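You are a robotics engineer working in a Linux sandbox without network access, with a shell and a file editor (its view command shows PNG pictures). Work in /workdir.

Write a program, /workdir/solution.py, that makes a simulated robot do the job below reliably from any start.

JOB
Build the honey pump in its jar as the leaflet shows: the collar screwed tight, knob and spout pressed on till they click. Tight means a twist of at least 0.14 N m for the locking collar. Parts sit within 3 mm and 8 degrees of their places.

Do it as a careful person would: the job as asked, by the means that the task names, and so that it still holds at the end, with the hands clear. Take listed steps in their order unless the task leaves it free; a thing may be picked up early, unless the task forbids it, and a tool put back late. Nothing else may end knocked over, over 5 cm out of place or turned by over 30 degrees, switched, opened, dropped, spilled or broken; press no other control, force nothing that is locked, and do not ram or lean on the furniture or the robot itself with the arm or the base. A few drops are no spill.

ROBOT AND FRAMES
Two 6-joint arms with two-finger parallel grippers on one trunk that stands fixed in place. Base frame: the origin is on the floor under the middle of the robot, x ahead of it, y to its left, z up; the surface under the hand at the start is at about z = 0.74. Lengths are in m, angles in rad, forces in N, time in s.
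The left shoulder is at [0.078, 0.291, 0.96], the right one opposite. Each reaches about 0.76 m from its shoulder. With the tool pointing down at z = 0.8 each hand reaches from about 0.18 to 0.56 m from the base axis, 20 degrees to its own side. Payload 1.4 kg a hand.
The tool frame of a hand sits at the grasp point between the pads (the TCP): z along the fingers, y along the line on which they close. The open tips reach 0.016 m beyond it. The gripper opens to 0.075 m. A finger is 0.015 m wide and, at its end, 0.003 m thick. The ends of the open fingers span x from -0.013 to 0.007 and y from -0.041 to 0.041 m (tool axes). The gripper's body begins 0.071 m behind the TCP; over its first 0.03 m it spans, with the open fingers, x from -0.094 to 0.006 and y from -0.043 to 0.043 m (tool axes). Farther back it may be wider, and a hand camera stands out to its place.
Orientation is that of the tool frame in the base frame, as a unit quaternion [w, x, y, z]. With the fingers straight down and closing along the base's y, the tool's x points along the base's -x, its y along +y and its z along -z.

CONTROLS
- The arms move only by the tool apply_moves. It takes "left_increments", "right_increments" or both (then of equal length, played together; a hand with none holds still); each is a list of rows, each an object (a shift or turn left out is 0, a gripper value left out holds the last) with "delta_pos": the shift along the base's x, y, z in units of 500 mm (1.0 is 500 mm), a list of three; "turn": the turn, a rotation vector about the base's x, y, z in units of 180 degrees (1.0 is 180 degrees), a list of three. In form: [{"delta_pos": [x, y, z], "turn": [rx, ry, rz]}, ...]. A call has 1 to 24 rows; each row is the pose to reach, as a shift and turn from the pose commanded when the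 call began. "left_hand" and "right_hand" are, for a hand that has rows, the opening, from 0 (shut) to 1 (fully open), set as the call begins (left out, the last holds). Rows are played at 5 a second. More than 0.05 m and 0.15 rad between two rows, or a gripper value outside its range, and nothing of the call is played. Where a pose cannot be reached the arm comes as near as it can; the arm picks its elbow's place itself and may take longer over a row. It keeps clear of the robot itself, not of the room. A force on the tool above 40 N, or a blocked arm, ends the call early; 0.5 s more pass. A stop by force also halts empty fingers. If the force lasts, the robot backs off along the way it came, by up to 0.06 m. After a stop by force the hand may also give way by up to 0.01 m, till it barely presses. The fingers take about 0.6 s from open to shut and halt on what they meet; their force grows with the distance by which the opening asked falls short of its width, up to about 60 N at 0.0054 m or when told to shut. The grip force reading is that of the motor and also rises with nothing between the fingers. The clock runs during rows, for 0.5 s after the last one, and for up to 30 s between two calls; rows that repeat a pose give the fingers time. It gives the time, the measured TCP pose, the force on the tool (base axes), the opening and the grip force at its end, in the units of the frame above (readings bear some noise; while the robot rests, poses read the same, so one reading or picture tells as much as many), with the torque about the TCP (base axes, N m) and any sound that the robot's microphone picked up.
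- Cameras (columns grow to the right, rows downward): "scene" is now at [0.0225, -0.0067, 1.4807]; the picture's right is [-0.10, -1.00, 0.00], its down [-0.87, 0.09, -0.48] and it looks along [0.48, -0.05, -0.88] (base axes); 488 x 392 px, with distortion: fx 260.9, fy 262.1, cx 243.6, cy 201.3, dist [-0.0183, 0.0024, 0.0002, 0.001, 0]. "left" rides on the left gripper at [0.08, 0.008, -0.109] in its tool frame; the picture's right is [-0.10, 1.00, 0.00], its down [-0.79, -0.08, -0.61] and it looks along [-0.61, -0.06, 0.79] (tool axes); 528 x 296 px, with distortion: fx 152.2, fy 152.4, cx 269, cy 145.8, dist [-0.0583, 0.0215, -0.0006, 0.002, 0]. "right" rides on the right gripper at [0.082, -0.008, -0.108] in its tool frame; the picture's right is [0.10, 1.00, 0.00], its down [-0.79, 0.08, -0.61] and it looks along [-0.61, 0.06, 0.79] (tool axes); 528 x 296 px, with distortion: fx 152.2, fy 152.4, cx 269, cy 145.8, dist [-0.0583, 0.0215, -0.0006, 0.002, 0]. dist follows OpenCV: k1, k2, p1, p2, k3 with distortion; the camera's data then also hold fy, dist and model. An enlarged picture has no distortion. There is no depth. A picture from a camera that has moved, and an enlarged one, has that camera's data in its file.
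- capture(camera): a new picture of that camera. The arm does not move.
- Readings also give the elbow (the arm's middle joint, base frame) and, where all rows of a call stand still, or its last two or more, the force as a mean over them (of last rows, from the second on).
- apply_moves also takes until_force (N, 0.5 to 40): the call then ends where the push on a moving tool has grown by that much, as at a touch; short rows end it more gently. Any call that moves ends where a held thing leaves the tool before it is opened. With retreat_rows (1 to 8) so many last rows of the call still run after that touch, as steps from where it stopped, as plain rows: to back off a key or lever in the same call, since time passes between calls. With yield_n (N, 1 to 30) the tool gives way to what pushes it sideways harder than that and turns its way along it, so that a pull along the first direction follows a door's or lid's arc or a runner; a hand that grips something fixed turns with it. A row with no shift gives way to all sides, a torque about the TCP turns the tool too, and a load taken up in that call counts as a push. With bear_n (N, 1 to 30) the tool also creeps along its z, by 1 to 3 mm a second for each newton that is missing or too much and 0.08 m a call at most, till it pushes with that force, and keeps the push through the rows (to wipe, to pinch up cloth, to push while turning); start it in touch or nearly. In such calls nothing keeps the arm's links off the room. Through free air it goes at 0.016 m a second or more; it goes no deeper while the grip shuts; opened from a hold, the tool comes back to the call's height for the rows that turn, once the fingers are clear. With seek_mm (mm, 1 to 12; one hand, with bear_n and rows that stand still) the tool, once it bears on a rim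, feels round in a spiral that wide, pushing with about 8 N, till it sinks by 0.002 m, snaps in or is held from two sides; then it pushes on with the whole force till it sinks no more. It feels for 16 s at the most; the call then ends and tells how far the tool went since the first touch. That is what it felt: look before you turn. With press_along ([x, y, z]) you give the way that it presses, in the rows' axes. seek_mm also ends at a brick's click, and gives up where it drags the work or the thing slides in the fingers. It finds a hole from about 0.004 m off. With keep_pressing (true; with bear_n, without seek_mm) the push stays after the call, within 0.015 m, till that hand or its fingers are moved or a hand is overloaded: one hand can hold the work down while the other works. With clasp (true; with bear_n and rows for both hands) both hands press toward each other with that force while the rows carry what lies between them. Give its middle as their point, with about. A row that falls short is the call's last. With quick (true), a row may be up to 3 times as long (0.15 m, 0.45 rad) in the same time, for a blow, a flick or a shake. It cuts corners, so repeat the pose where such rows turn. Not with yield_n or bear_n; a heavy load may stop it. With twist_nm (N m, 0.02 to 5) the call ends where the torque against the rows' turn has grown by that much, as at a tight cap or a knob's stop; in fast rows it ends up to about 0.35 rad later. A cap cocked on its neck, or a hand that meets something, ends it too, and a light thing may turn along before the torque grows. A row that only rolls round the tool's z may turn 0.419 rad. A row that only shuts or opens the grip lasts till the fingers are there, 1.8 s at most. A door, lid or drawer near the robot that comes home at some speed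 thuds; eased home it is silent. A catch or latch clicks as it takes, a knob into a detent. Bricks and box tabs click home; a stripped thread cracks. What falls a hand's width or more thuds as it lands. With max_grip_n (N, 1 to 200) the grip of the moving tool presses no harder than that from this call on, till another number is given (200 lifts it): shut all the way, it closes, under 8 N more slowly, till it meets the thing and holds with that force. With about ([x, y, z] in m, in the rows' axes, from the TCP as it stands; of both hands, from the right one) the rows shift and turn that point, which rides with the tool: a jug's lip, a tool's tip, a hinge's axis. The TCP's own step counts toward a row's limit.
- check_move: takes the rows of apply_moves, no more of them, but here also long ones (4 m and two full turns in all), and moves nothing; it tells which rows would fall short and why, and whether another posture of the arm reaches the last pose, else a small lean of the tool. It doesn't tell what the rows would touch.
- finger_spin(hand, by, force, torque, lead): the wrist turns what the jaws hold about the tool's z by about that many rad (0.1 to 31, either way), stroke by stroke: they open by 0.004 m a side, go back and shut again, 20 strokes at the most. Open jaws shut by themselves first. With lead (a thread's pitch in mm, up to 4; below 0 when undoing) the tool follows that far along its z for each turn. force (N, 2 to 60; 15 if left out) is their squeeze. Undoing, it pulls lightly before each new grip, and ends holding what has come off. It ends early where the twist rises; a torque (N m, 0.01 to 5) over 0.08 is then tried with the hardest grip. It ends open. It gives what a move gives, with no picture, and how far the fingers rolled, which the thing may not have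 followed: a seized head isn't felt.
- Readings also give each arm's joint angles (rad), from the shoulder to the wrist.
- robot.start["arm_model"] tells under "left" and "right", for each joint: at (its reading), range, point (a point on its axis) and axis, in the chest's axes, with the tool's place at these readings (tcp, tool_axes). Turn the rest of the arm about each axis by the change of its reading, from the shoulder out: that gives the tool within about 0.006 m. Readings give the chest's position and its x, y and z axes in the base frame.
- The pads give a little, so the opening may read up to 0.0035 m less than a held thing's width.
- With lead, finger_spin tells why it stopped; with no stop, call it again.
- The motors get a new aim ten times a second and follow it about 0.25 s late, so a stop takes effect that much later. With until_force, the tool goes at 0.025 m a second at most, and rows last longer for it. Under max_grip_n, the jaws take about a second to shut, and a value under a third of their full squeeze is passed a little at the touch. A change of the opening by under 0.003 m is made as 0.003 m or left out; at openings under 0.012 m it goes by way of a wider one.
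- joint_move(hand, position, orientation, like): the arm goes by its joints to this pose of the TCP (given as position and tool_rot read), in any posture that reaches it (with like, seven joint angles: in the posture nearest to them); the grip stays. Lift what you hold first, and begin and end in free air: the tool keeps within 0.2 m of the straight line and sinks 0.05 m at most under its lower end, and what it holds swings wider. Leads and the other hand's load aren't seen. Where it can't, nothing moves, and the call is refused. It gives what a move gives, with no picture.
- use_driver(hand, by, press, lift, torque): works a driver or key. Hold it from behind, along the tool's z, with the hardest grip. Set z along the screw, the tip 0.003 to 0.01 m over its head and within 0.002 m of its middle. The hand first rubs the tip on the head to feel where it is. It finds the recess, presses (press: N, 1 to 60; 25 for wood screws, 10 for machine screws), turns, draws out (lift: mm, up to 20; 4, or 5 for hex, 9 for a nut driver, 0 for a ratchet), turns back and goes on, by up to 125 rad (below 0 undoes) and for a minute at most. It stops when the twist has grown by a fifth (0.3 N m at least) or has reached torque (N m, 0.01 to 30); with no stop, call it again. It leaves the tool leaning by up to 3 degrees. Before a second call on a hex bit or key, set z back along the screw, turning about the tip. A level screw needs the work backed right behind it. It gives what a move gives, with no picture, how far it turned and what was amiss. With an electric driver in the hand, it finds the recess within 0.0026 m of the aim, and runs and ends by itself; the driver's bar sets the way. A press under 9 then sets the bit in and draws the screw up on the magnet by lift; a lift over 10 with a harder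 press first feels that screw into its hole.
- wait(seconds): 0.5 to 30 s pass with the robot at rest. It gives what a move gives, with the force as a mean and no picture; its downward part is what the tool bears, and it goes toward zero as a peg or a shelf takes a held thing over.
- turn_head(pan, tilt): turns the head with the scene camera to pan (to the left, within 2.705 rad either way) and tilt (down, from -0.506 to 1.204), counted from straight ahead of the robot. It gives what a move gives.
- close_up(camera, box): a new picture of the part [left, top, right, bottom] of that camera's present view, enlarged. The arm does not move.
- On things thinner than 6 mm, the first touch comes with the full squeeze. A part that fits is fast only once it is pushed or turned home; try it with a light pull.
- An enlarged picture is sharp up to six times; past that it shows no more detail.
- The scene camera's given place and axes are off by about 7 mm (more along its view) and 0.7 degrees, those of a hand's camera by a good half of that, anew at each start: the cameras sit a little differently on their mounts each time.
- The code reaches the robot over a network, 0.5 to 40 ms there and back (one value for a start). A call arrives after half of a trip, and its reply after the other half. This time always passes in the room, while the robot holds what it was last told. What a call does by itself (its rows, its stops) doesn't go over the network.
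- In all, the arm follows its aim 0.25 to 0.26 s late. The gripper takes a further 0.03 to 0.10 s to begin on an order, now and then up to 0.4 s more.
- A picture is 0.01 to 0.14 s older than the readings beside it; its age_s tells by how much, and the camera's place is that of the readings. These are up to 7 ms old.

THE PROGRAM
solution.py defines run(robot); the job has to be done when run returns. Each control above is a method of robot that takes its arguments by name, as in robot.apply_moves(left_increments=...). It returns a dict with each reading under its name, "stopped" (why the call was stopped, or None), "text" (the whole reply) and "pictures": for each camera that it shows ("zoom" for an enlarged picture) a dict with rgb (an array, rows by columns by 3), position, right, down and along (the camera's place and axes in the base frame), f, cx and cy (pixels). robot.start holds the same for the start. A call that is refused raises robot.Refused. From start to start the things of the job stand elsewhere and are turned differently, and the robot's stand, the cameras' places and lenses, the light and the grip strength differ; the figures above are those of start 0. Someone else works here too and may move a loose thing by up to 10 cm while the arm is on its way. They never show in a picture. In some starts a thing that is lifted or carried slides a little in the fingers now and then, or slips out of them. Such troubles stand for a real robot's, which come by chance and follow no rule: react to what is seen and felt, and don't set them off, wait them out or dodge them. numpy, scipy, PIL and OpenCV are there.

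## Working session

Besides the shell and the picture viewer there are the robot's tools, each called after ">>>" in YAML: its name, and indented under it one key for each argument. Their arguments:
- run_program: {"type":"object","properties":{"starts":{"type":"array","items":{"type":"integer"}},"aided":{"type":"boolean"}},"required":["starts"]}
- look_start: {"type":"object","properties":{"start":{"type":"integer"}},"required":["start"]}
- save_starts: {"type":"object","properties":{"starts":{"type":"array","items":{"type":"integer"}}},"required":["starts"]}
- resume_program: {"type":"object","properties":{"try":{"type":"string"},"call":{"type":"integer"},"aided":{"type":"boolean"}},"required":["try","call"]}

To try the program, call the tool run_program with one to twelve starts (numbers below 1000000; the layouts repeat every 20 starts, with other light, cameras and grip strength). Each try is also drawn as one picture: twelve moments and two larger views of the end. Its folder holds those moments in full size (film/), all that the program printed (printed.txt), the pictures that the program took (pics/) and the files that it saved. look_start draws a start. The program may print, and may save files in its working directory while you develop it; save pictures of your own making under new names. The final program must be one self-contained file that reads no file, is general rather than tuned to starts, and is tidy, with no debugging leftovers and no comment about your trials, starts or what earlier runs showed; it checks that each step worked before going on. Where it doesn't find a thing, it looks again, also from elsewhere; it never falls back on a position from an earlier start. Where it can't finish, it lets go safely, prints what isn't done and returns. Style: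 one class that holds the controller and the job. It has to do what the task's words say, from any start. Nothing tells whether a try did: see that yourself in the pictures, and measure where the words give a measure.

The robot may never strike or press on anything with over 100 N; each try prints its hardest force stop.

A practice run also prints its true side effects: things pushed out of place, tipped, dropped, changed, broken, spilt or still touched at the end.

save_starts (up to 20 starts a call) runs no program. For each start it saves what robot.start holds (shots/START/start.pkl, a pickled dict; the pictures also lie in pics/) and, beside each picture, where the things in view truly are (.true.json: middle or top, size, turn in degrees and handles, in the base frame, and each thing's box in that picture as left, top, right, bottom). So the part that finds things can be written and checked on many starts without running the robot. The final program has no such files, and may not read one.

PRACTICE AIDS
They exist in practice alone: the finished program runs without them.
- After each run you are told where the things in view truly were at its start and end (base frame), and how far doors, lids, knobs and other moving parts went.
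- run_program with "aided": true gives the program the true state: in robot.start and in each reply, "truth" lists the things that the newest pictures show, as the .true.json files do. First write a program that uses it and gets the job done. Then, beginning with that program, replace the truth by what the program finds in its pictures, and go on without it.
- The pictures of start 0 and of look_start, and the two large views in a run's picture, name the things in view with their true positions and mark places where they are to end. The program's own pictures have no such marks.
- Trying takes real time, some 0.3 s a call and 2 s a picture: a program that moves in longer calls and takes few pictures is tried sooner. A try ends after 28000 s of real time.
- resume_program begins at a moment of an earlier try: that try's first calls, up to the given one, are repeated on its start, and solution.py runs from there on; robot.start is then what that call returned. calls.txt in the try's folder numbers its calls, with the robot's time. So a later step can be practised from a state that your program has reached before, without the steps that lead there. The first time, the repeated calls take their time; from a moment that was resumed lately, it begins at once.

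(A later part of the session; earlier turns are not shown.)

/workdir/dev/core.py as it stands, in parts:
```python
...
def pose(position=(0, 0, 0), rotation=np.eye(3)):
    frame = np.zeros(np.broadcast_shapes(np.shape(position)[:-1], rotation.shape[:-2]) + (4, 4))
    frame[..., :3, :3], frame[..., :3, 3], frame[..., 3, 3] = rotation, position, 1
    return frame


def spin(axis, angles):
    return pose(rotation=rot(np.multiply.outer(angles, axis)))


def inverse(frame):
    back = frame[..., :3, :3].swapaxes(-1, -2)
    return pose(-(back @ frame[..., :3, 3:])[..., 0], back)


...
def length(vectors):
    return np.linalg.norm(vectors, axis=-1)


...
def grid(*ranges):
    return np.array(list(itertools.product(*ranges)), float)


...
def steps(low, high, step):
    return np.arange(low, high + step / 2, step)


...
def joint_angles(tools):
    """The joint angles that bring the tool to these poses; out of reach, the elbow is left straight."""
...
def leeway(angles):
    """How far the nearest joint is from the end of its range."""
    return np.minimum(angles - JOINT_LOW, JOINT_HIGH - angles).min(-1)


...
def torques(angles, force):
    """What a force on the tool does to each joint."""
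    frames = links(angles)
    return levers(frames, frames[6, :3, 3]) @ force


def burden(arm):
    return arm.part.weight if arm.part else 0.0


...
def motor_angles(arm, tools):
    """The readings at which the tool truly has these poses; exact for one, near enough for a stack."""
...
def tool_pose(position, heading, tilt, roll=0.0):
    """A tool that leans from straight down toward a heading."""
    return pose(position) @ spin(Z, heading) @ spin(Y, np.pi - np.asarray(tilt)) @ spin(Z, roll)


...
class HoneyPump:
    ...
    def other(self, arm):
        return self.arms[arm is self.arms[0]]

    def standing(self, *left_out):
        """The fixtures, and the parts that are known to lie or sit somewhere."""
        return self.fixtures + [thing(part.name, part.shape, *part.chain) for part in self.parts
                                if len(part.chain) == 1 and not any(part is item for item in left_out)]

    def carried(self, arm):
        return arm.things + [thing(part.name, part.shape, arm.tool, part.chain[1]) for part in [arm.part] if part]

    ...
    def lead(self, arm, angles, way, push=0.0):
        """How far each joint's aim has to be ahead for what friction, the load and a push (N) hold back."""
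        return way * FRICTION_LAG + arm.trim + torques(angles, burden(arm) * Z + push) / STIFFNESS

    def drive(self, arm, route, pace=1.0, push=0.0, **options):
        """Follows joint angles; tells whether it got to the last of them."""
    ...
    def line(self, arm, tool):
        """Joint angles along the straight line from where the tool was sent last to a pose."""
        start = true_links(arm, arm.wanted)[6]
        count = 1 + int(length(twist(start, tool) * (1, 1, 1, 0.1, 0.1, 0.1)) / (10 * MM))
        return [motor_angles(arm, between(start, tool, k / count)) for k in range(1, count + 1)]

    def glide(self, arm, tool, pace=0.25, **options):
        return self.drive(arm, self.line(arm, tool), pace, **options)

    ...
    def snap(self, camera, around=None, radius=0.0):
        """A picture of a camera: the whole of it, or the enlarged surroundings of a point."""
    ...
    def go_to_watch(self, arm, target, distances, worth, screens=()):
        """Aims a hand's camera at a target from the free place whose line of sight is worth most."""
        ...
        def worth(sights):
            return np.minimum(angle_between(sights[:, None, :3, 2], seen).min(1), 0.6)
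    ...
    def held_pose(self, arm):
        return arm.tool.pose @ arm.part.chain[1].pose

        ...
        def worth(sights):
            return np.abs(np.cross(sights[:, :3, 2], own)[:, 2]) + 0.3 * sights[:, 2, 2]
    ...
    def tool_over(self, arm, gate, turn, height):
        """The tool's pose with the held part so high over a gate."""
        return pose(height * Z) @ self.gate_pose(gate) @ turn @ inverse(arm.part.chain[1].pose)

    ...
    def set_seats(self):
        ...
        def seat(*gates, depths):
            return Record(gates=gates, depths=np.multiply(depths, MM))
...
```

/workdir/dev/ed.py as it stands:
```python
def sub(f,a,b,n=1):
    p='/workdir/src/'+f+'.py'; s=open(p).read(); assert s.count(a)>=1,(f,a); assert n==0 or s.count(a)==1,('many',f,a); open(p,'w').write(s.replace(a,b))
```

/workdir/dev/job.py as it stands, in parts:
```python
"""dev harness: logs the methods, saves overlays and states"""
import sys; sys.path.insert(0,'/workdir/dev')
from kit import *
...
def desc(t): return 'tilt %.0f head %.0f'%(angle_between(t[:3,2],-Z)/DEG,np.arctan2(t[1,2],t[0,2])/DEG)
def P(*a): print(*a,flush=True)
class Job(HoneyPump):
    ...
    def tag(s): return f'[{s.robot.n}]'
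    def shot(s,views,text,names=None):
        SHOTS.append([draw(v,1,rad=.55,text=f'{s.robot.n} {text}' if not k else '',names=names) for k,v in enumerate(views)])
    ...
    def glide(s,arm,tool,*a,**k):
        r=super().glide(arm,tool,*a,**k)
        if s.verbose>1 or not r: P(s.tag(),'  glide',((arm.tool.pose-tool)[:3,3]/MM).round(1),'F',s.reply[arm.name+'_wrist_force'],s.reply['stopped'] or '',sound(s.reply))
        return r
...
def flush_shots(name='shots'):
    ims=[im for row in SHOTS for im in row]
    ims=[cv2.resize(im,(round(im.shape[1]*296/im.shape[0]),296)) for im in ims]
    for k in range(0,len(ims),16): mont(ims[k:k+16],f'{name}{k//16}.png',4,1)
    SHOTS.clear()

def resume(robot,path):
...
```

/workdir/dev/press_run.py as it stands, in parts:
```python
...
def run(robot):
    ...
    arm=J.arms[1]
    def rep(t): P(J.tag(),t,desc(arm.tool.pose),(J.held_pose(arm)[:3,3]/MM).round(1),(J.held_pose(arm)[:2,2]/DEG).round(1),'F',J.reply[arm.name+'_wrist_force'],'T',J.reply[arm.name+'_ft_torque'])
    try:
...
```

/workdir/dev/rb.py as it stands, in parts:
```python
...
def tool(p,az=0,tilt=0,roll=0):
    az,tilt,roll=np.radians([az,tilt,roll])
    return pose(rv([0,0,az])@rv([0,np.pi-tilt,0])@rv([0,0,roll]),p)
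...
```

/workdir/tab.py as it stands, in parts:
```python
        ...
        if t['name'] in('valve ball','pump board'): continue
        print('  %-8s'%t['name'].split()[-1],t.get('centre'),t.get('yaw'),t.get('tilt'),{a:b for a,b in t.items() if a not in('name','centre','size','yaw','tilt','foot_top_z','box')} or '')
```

View /tmp/a.png

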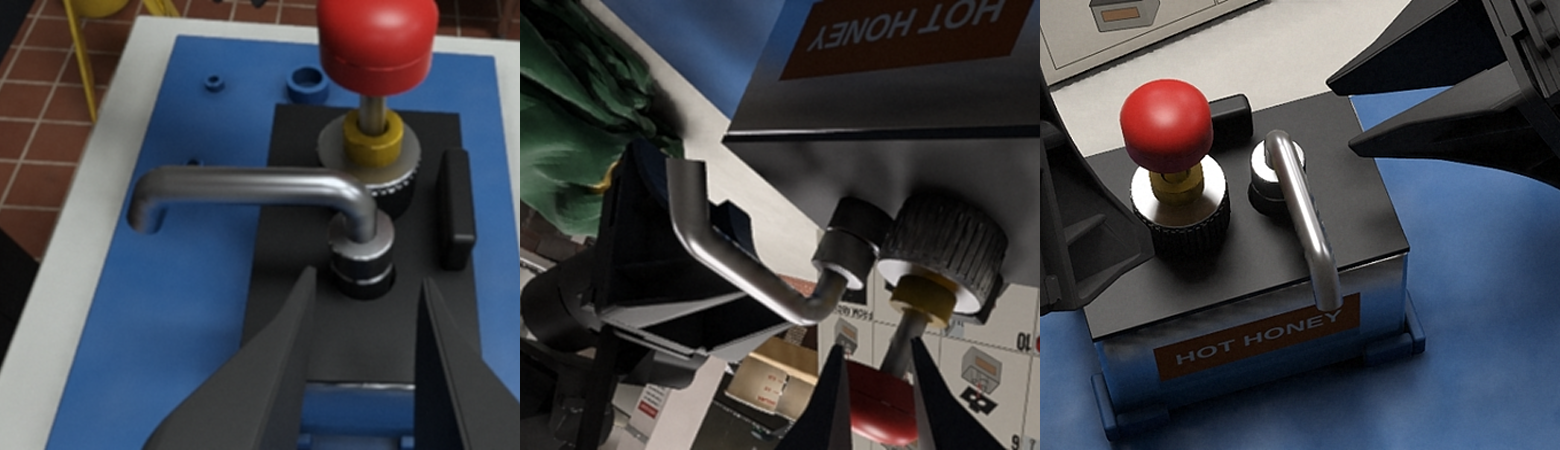

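```bash
cd /workdir && cat > solution.py <<'E'
import sys; sys.path.insert(0,'/workdir/dev')
from job import *
def run(robot):
    t0=time.time(); spy,J=resume(robot,'039_start3/spout_on'); J.verbose=1
    arm=J.arms[1]; part=arm.part; turn=np.eye(4); depth=.016
    def rep(t):
        P(J.tag(),t,desc(arm.tool.pose),(J.held_pose(arm)[:3,3]/MM).round(1),(J.held_pose(arm)[:2,2]/DEG).round(1),'F',J.reply[arm.name+'_wrist_force'],'T',J.reply[arm.name+'_ft_torque'])
        V=[J.snap(h,np.array([0,-.026,.11]),.03) for h in J.arms+[J.scene]]; J.shot(V,str(t),names=['x']); P({k:(spy.truth[k]['centre'],spy.truth[k]['tilt'],spy.truth[k]['foot_top_z']) for k in('spout','body') if k in spy.truth})
    try:
        rep('on')
        for f in (15,30,36,42):
            J.drive(arm,[motor_angles(arm,J.tool_over(arm,part.seat.gates[-1],turn,-depth))]*3,.3,push=-f*Z); rep(f)
            if 'snap' in J.reply['text']: break
        J.drive(arm,[arm.angles]); rep(0)
    except Exception: traceback.print_exc(file=sys.stdout)
    flush_shots(); print(spy.t,time.time()-t0)
E
```

```text
(no output)
```

>>> resume_program:
  try: "039_start3"
  call: 649
  aided: true

```text
start 3: the program ran to its end; ended at 886 s after 19 calls; force stops 0; side effects: hp body is still touched; hp spout is still touched; hp lid is still touched; picture: runs/040_start3/film.png
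truly, at the start (base frame, m): pump body middle [0.421, 0.097, 0.81], turned -10.0 degrees; valve ball middle [0.29, 0.12, 0.768], turned -90.0 degrees; valve ball middle [0.29, 0.03, 0.768], turned -90.0 degrees; pump spring middle [0.538, 0.128, 0.767], turned -32.0 degrees; pump plunger middle [0.451, 0.179, 0.796], turned -64.0 degrees; jar lid middle [0.492, -0.3, 0.768], turned 6.0 degrees; portion ring middle [0.336, -0.082, 0.759], turned -25.0 degrees; locking collar middle [0.228, -0.26, 0.761], turned -5.0 degrees; pump knob middle [0.367, -0.341, 0.766], turned 110.0 degrees; pump spout middle [0.238, -0.356, 0.752], turned -119.0 degrees; honey jar middle [0.415, -0.085, 0.799], turned -90.0 degrees; pump board middle [0.385, -0.085, 0.77], turned -90.0 degrees; green staff t-shirt middle [0.4, -0.505, 0.784], its own corners (two of the hem, then the upper outer ends) [[0.304, -0.523, 0.742], [0.415, -0.489, 0.741], [0.306, -0.603, 0.749], [0.324, -0.443, 0.741]], the middle of its top edge [0.506, -0.535, 0.746], 12% lying open
truly, at the end (base frame, m): pump body middle [0.415, -0.085, 0.814], turned -91.0 degrees; pump plunger middle [0.416, -0.065, 0.879], turned -76.0 degrees; jar lid middle [0.416, -0.084, 0.858], turned -89.0 degrees; portion ring middle [0.417, -0.065, 0.88], turned 128.0 degrees; locking collar middle [0.416, -0.065, 0.861], turned -77.0 degrees; pump knob middle [0.416, -0.065, 0.924], turned -177.0 degrees; pump spout middle [0.378, -0.11, 0.876], turned -90.0 degrees; honey jar middle [0.415, -0.085, 0.799], turned -90.0 degrees; pump board middle [0.385, -0.085, 0.77], turned -90.0 degrees; pump leaflet middle [0.72, -0.209, 0.873], turned -80.0 degrees; green staff t-shirt middle [0.4, -0.505, 0.784], its own corners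 (two of the hem, then the upper outer ends) [[0.304, -0.523, 0.742], [0.415, -0.489, 0.741], [0.306, -0.603, 0.749], [0.324, -0.443, 0.741]], the middle of its top edge [0.506, -0.535, 0.746], 12% lying open
[649] on tilt 63 head 90 [ -0.4 -27.  111.1] [ 0.  -0.6] F [0.6, 0.2, -1.3] T [-0.04, -0.08, 0.02]
{'spout': ([0.378, -0.111, 0.88], 2, [0.848, 0.911]), 'body': ([0.415, -0.085, 0.814], 0, [0.758, 0.87])}
[653] 15 tilt 62 head 91 [ -1.2 -27.4 106.6] [1.5 0.4] F [1.1, -1.4, 11.6] T [0.05, 0.09, -0.03]
{'spout': ([0.378, -0.11, 0.879], 3, [0.847, 0.912]), 'body': ([0.415, -0.085, 0.814], 0, [0.758, 0.87])}
[657] 30 tilt 61 head 91 [ -3.8 -27.7 103.3] [2.1 0.8] F [0.6, -0.8, 25.2] T [0.01, 0.07, 0.02]
{'spout': ([0.378, -0.11, 0.879], 3, [0.846, 0.912]), 'body': ([0.415, -0.085, 0.814], 0, [0.758, 0.87])}
[661] !! None ['heard: snap'] 
[661] 36 tilt 60 head 91 [ -5.1 -28.1  97.4] [1.2 1.8] F [-0.8, -0.9, 30.7] T [-0.44, -0.27, -0.13]
{'spout': ([0.378, -0.11, 0.876], 0, [0.846, 0.907]), 'body': ([0.415, -0.085, 0.814], 0, [0.758, 0.87])}
[665] 0 tilt 62 head 90 [ -0.7 -26.4 107.7] [-0.6  0.3] F [0.1, 1.2, 3.3] T [-0.31, -0.12, 0.19]
{'spout': ([0.378, -0.11, 0.876], 0, [0.846, 0.907]), 'body': ([0.415, -0.085, 0.814], 0, [0.758, 0.87])}
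{'close_up': [15, 12.8], 'apply_moves': [4, 30.1]} 45.00732350349426
```

```bash
cd /workdir
cat runs/032_start3/solution.py; cat runs/038_start3/solution.py; cat dev/ed.py; sed -n 1,21p dev/det.py
```

```text
import sys; sys.path.insert(0,'/workdir/dev')
from job import *
def run(robot):
    t0=time.time(); spy,J=resume(robot,'030_start3/collar_on'); J.verbose=1
    arm=J.arms[1]; part=J.kit.collar
    def rep(t): P(J.tag(),t,desc(arm.tool.pose),(arm.tool.pose[:3,3]/MM).round(1),'F',J.reply[arm.name+'_wrist_force'],'T',J.reply[arm.name+'_ft_torque'],J.reply[arm.name+'_width'])
    try:
        J.glide(arm,pose(-8*MM*Z)@true_links(arm,arm.wanted)[6],.06); J.let_go(arm); part.done=True
        J.watch(part,[arm],steps(-8,8,1))
        arm,turns=J.plan_strokes(); C=pose(np.r_[part.chain[0].pose[:2,3],COLLAR_HOME]); T=C@turns; P(arm.name,len(T),desc(T[0]),desc(T[-1]))
        J.set_fingers(arm,COLLAR_WIDTH+RELEASE); J.travel(arm,motor_angles(arm,T[0]@pose(-APPROACH*Z))); J.watch(part,[arm],steps(-8,8,1))
        J.glide(arm,T[0]); J.verbose=0
        for k in range(12):
            rep('start'); save_state(J,f's{k}')
            J.set_fingers(arm,0,15); rep('shut')
            ok=J.drive(arm,[motor_angles(arm,t) for t in T[::2]],.9,push=-4*Z,twist_nm=.2); rep('turned')
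            J.set_fingers(arm,COLLAR_WIDTH+RELEASE)
            J.watch(part,[arm],steps(-3,3,.5))
            if not ok: break
            J.drive(arm,[motor_angles(arm,t) for t in T[::-2]])
        save_state(J,'end')
    except Exception: traceback.print_exc(file=sys.stdout)
    flush_shots(); print(spy.t,time.time()-t0)
import sys; sys.path.insert(0,'/workdir/dev')
from job import *
def run(robot):
    t0=time.time(); spy,J=resume(robot,'024_start3/body' if robot.start['time_s']<100 else '028_start3/spring'); ims=[]
    L,R=J.arms; J.park(L)
    for y in .02,-.026:
        t=np.array([0,y,.11])
        for s in 0,10:
            P(J.go_to_watch(R,t,(.2,.24,.3),lambda S:-5*np.abs(angle_between(S[:,:3,2],-Z)-s*DEG)))
            v=J.look(R,t,.025)[1]; ims.append(v.rgb[:,116:412,::-1].copy())
    mont(ims,'peer.png',4,1)
def sub(f,a,b,n=1):
    p='/workdir/src/'+f+'.py'; s=open(p).read(); assert s.count(a)>=1,(f,a); assert n==0 or s.count(a)==1,('many',f,a); open(p,'w').write(s.replace(a,b))
import sys; sys.path.insert(0,'/workdir/dev')
from job import *
runs=sorted(glob.glob('runs/018_*')+glob.glob('runs/019_*'),key=lambda r:int(r.split('start')[1])%20)
sel=[int(a) for a in sys.argv[1:]]
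J=HoneyPump.__new__(HoneyPump); J.parts=kit_parts()
def load(lay):
    run=[r for r in runs if int(r.split('start')[1])%20==lay][0]
    D=pickle.load(open(run+'/survey.pkl','rb')); V=[revive(v) for v in D['views']]
    V=V[:4]+V[5::3]+V[6::3]
    for v in V:
        for it in v.things: it.shape.opaque=True
    return V
if __name__=='__main__':
  G=[p.guesses for p in J.parts]
  for lay in sel:
    V=load(lay); J.layout=lay; J.chance=np.random.default_rng(0); t0=time.time()
    for p,g in zip(J.parts,G): p.chain=(); p.guesses=g
    J.look_over=lambda g: V
    found=[clues(v) for v in V]; tee=[best_fit(J.parts[1],[g],found)[0] for g in G[1]]
    W=J.survey(0,[])
    print(lay,'tees %.2f %.2f'%tuple(tee),' | '.join(f'{p.name[:4]} {p.score:.2f} {truth_err(J,p) or (placed(p.chain)[:3,3]/MM).round() if p.chain else "-"}' for p in J.parts),'%.0fs'%(time.time()-t0),flush=True)
```

```bash
cd /workdir && cat runs/033_start3/solution.py | sed -n 3,30p; cut -c1-170 runs/033_start3/printed.txt | head -30; grep -E "turned|shut" runs/032_start3/printed.txt | cut -c1-150 | tail -8
```

```text
def run(robot):
    t0=time.time(); spy,J=resume(robot,'032_start3/end'); J.verbose=0
    part=J.kit.collar; arm,turns=J.plan_strokes(); C=pose(np.r_[0,.02,COLLAR_HOME]); T=C@turns
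    def head(t): return np.arctan2(t[1,2],t[0,2])/DEG
    def rep(t): P(t,'%.1f'%head(arm.tool.pose),'F',J.reply[arm.name+'_wrist_force'],'T',J.reply[arm.name+'_ft_torque'],J.reply[arm.name+'_width'])
    try:
        J.drive(arm,[motor_angles(arm,t) for t in T[::-2]]); J.set_fingers(arm,0,40); rep('shut')
        for a in steps(3,48,3):
            t=C@spin(Z,-a*DEG)@turns[0]
            J.drive(arm,[motor_angles(arm,t)],.3,push=-3*Z); rep('%.0f'%head(t))
        J.set_fingers(arm,COLLAR_WIDTH+RELEASE); J.watch(part,[arm],steps(-3,3,.5))
    except Exception: traceback.print_exc(file=sys.stdout)
shut 89.9 F [-0.6, 0.4, 0.3] T [-0.1, 0.08, 0.0] 0.0418
87 86.9 F [1.8, 0.3, 3.5] T [0.01, 0.17, 0.38] 0.0416
84 84.3 F [2.1, -0.4, 3.4] T [0.0, 0.17, 0.66] 0.0418
81 81.7 F [1.4, -0.9, 4.3] T [0.03, 0.17, 0.75] 0.0418
78 79.5 F [2.5, -1.8, 4.0] T [-0.03, 0.2, 0.89] 0.042
75 76.5 F [2.4, -1.1, 3.9] T [0.04, 0.19, 0.83] 0.042
72 73.8 F [0.6, -2.2, 3.9] T [0.02, 0.17, 1.02] 0.0422
69 70.4 F [2.5, -2.0, 4.0] T [0.02, 0.22, 0.95] 0.0422
66 67.1 F [2.1, -1.6, 3.4] T [-0.02, 0.13, 0.68] 0.0422
63 62.8 F [0.9, -0.6, 1.8] T [-0.08, 0.05, 0.26] 0.0418
60 60.0 F [2.1, 0.2, 2.9] T [-0.04, 0.1, 0.26] 0.0416
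57 57.2 F [2.2, 0.4, 0.8] T [-0.04, 0.06, 0.44] 0.0414
54 55.2 F [2.4, -1.7, 2.8] T [0.01, 0.15, 0.74] 0.0414
51 52.7 F [3.3, -2.0, 3.2] T [0.05, 0.18, 0.82] 0.0416
48 50.0 F [3.5, -1.2, 2.8] T [0.04, 0.19, 0.88] 0.0418
45 47.1 F [2.8, -1.6, 2.4] T [-0.02, 0.13, 0.81] 0.042
42 44.1 F [3.3, -0.6, 1.8] T [-0.12, 0.06, 0.91] 0.0422
[477] watch collar [ 1.  19.6 95. ] [-0.7  0.1] [0.69 0.  ]
[421] shut tilt 34 head 85 [ -0.9  15.4 119.3] F [-0.6, -0.2, -0.4] T [-0.01, 0.03, 0.02] 0.0418
[423] turned tilt 34 head -35 [ -3.7  21.9 117.8] F [-1.4, -2.8, 2.1] T [0.1, -0.1, 0.05] 0.0418
[430] shut tilt 34 head 85 [ -1.   16.1 119.3] F [-1.9, 0.2, 0.1] T [0.02, 0.06, 0.01] 0.0425
[432] turned tilt 34 head -34 [ -3.6  21.7 117.6] F [-0.9, -1.8, 3.4] T [-0.07, 0.01, 0.04] 0.0422
[439] shut tilt 34 head 85 [ -1.8  15.8 120. ] F [1.1, -0.1, 0.0] T [0.02, 0.06, 0.01] 0.0416
[441] turned tilt 34 head -35 [ -3.8  21.4 117.6] F [-0.6, -1.8, 2.2] T [0.01, 0.06, 0.03] 0.0416
[448] shut tilt 34 head 85 [ -1.   15.8 120.1] F [-1.1, 0.8, -0.1] T [-0.01, 0.03, -0.02] 0.0418
[450] turned tilt 34 head -34 [ -2.   21.4 118.6] F [0.1, -1.1, -0.3] T [0.16, -0.1, 0.01] 0.0418
```

```bash
cd /workdir && cat > /tmp/e1.py <<'E'
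import sys; sys.path.insert(0,'/workdir/dev')
from ed import sub
sub('e_arm','''    return arm.part.weight if arm.part else 0.0''','''    """The downward force on the tool: the weight of what it holds, less the push that it exerts."""
    return (arm.part.weight if arm.part else 0.0) - arm.push''')
sub('g_control','''angles=joint_angles(inverse(shoulder) @ told), width=FULL_OPENING, placed=False,''','''angles=joint_angles(inverse(shoulder) @ told), width=FULL_OPENING, placed=False, push=0.0,''')
sub('g_control','''        self.chance = np.random.default_rng(0)
''','''        self.chance = np.random.default_rng(0)
        self.clicked = False
        self.set_seats()
''')
sub('g_control','''        self.reply = reply
        for arm''','''        self.reply = reply
        self.clicked |= re.search("heard:.*(snap|click)", reply["text"]) is not None
        for arm''')
sub('a_head','import itertools\n','import itertools\nimport re\n')
sub('g_control','''    def lead(self, arm, angles, way, push=0.0):
        """How far each joint's aim has to be ahead for what friction, the load and a push (N) hold back."""
        return way * FRICTION_LAG + arm.trim + torques(angles, burden(arm) * Z + push) / STIFFNESS

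    def drive(self, arm, route, pace=1.0, push=0.0, **options):
        """Follows joint angles; tells whether it got to the last of them."""''','''    def drive(self, arm, route, pace=1.0, **options):
        """Follows joint angles, aiming ahead by what friction and load hold back; tells whether it got through."""''')
sub('g_control','''lead = self.lead(arm, there, way, push)''','''lead = way * FRICTION_LAG + arm.trim + torques(there, burden(arm) * Z) / STIFFNESS''')
sub('g_control','''    def glide(self, arm, tool, pace=0.25, **options):
        return self.drive(arm, self.line(arm, tool), pace, **options)
''','''    def glide(self, arm, tool, pace=0.25):
        return self.drive(arm, self.line(arm, tool), pace)
''')
sub('g_control','''            goal, start = (motor_angles''','''            if run > 1 and miss @ direction < -6 * MM:
                raise RuntimeError(f"the {arm.name} hand has met something")
            goal, start = (motor_angles''')
sub('h_look','''    def go_to_watch(self, arm, target, distances, worth, screens=()):
        """Aims a hand's camera at a target from the free place whose line of sight is worth most."""
        heading, slope, distance, roll = grid(steps(-165, 180, 15) * DEG, steps(0, 70, 10) * DEG, distances,
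                                              steps(-90, 90, 30) * DEG).T
        sights = tool_pose(target, heading, slope, roll) @ pose(-np.outer(distance, Z))
        tools = sights @ spin(Y, 15 * DEG) @ pose(-arm.mount.pose[:3, 3])
        postures = motor_angles(arm, tools)
        scores = worth(sights) - 1.5 * distance - 0.03 * length(postures - arm.angles)
        usable = np.flatnonzero((leeway(postures) > 0.05) & (tools[:, 2, 3] > 0.12) & np.isfinite(scores))
        things = self.standing() + self.carried(self.other(arm))
        screens = [*screens, *self.other(arm).things]
''','''    def go_to_watch(self, arm, target, distances, worth, screens=(), squints=(0,)):
        """Aims a hand's camera at a target from the free place whose line of sight is worth most."""
        heading, slope, distance, roll, squint = grid(steps(-165, 180, 15) * DEG, steps(0, 70, 10) * DEG, distances,
                                                      steps(-90, 90, 30) * DEG, squints).T
        sights = tool_pose(target, heading, slope, roll) @ pose(-np.outer(distance, Z))
        tools = sights @ spin(X, squint) @ spin(Y, 15 * DEG) @ pose(-arm.mount.pose[:3, 3])
        postures = motor_angles(arm, tools)
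        scores = worth(sights) - 1.5 * distance - 0.03 * length(postures - arm.angles) - 0.2 * np.abs(squint)
        usable = np.flatnonzero((leeway(postures) > 0.05) & (tools[:, 2, 3] > 0.12) & np.isfinite(scores))
        screens = [*screens, *self.other(arm).things]
        things = self.standing() + self.carried(self.other(arm)) + screens
''')
E
python3 /tmp/e1.py && grep -n "score\|\.depth\|depth" src/*.py | grep -v scores | cut -c1-140
```

```text
src/d_vision.py:33:    depth = max(point[2], 0.05)
src/d_vision.py:34:    slope = np.clip(point[:2] / depth, -1.8, 1.8)
src/d_vision.py:36:    half = size * np.clip(lens["f"] * radius * length(point) / depth ** 2 / size[1], 1 / 12, 1 / 2)
src/d_wfind.py:73:    depth, explained = np.full(shape_of, 9, np.float32), np.zeros(shape_of, np.uint8)
src/d_wfind.py:84:                depth[cover] = np.minimum(depth[cover], corners[:, 2].mean())
src/d_wfind.py:87:    return Record(view=view, back=back, depth=depth, scale=scale, distances=distances, tints=tints(view),
src/d_wfind.py:88:                  covered=cv2.erode(np.uint8(depth < 9), np.ones((3, 3))) > 0)
src/d_wfind.py:179:    score = weigh(part.shape, frame[None], clue, evidence(clue, part.tint, 1.2))[0]
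src/d_wfind.py:180:    if part.name == "knob" and score > 0 and unit(carry(inverse(clue.back @ frame), (0, 0, 0)))[2] < -0.3:
src/d_wfind.py:182:        return score * (1 if hole < 0.75 * face else 0.2)
src/d_wfind.py:183:    return score
src/d_wfind.py:199:        best = max(best, (score, link), key=lambda item: item[0])
src/f_grips.py:20:def grips(points, axes, width, depths=(4, 8, 12), cost=0.0):
src/f_grips.py:23:    tools = seats @ spin(Y, steps(0, 352, 7.5) * DEG)[:, None] @ pose(grid([2], [0], -np.array(depths)) * MM)
src/f_grips.py:24:    costs = np.resize(cost + (np.array(depths) / 15) ** 2, tools.size // 16)
src/i_survey.py:31:                    part.score, link = best_fit(part, frames, found)
src/i_survey.py:32:                    if part.score > (0.1 if afresh else 0.18):
src/i_survey.py:47:        part.score = support(part, link.pose, found[-1])
src/i_survey.py:49:        if part.score < 0.08:
src/j_plan.py:36:        """What it costs to put a part on its seat: for each depth to let go at, each turn of it and each grip."""
src/j_plan.py:37:        gates, depths = part.seat.gates, part.seat.depths
src/j_plan.py:38:        frames = pose(-np.outer(depths, Z))[:, None] @ self.gate_pose(gates[-1]) @ part.symmetries
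src/j_plan.py:41:        return costs + 0.5 * np.arange(len(depths))[:, None, None]
src/k_handle.py:99:    def put(self, arm, turn, depth):
src/k_handle.py:107:                below = min(depth, 9 * MM)
src/k_handle.py:116:        if depth > below:
src/k_handle.py:117:            self.glide(arm, self.tool_over(arm, gate, turn, -depth), 0.15)
src/l_job.py:10:        def seat(*gates, depths):
src/l_job.py:11:            return Record(gates=gates, depths=np.multiply(depths, MM))
src/l_job.py:13:        kit.body.seat = seat(gate(jar, (0, 0, JAR_TOP), 0, 6), gate(jar, (0, 0, 18), 0, 1.5), depths=[16])
src/l_job.py:14:        kit.first_ball.seat = seat(gate(*barrel, -8, 1.5), depths=[4, 2, 0, -3, -6])
src/l_job.py:15:        kit.second_ball.seat = seat(gate(*outlet, -8, 1), depths=[4, 2, 0, -3, -6])
src/l_job.py:16:        kit.spring.seat = seat(gate(*barrel, 0, 0.6), depths=[30, 22, 15])
src/l_job.py:17:        kit.plunger.seat = seat(gate(*barrel, 0, 0.4), depths=[35, 25])
src/l_job.py:18:        kit.lid.seat = seat(gate(kit.body, (0, 0, 165), 0, 5), gate(kit.body, (0, 0, 112), 0, 0.6), depths=[26, 20, 14])
src/l_job.py:19:        kit.collar.seat = seat(gate(*rod, 23, 1), gate(*barrel, 0, 0.6), depths=[10])
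src/l_job.py:20:        kit.ring.seat = seat(gate(*rod, 0, 0.8), depths=[25, 18, 12])
src/l_job.py:21:        kit.knob.seat = seat(gate(*rod, 0, 0.6), depths=[12])
src/l_job.py:22:        kit.spout.seat = seat(gate(*outlet, -16, 0.8), depths=[16])
src/l_job.py:39:        """Gets a part into a hand that can put it on its seat; gives the arm, the part's turn and its depth."""
src/l_job.py:55:                depth, turn = np.unravel_index(costs.argmin(), costs.shape)
src/l_job.py:56:                return arm, part.symmetries[turn], part.seat.depths[depth]
```

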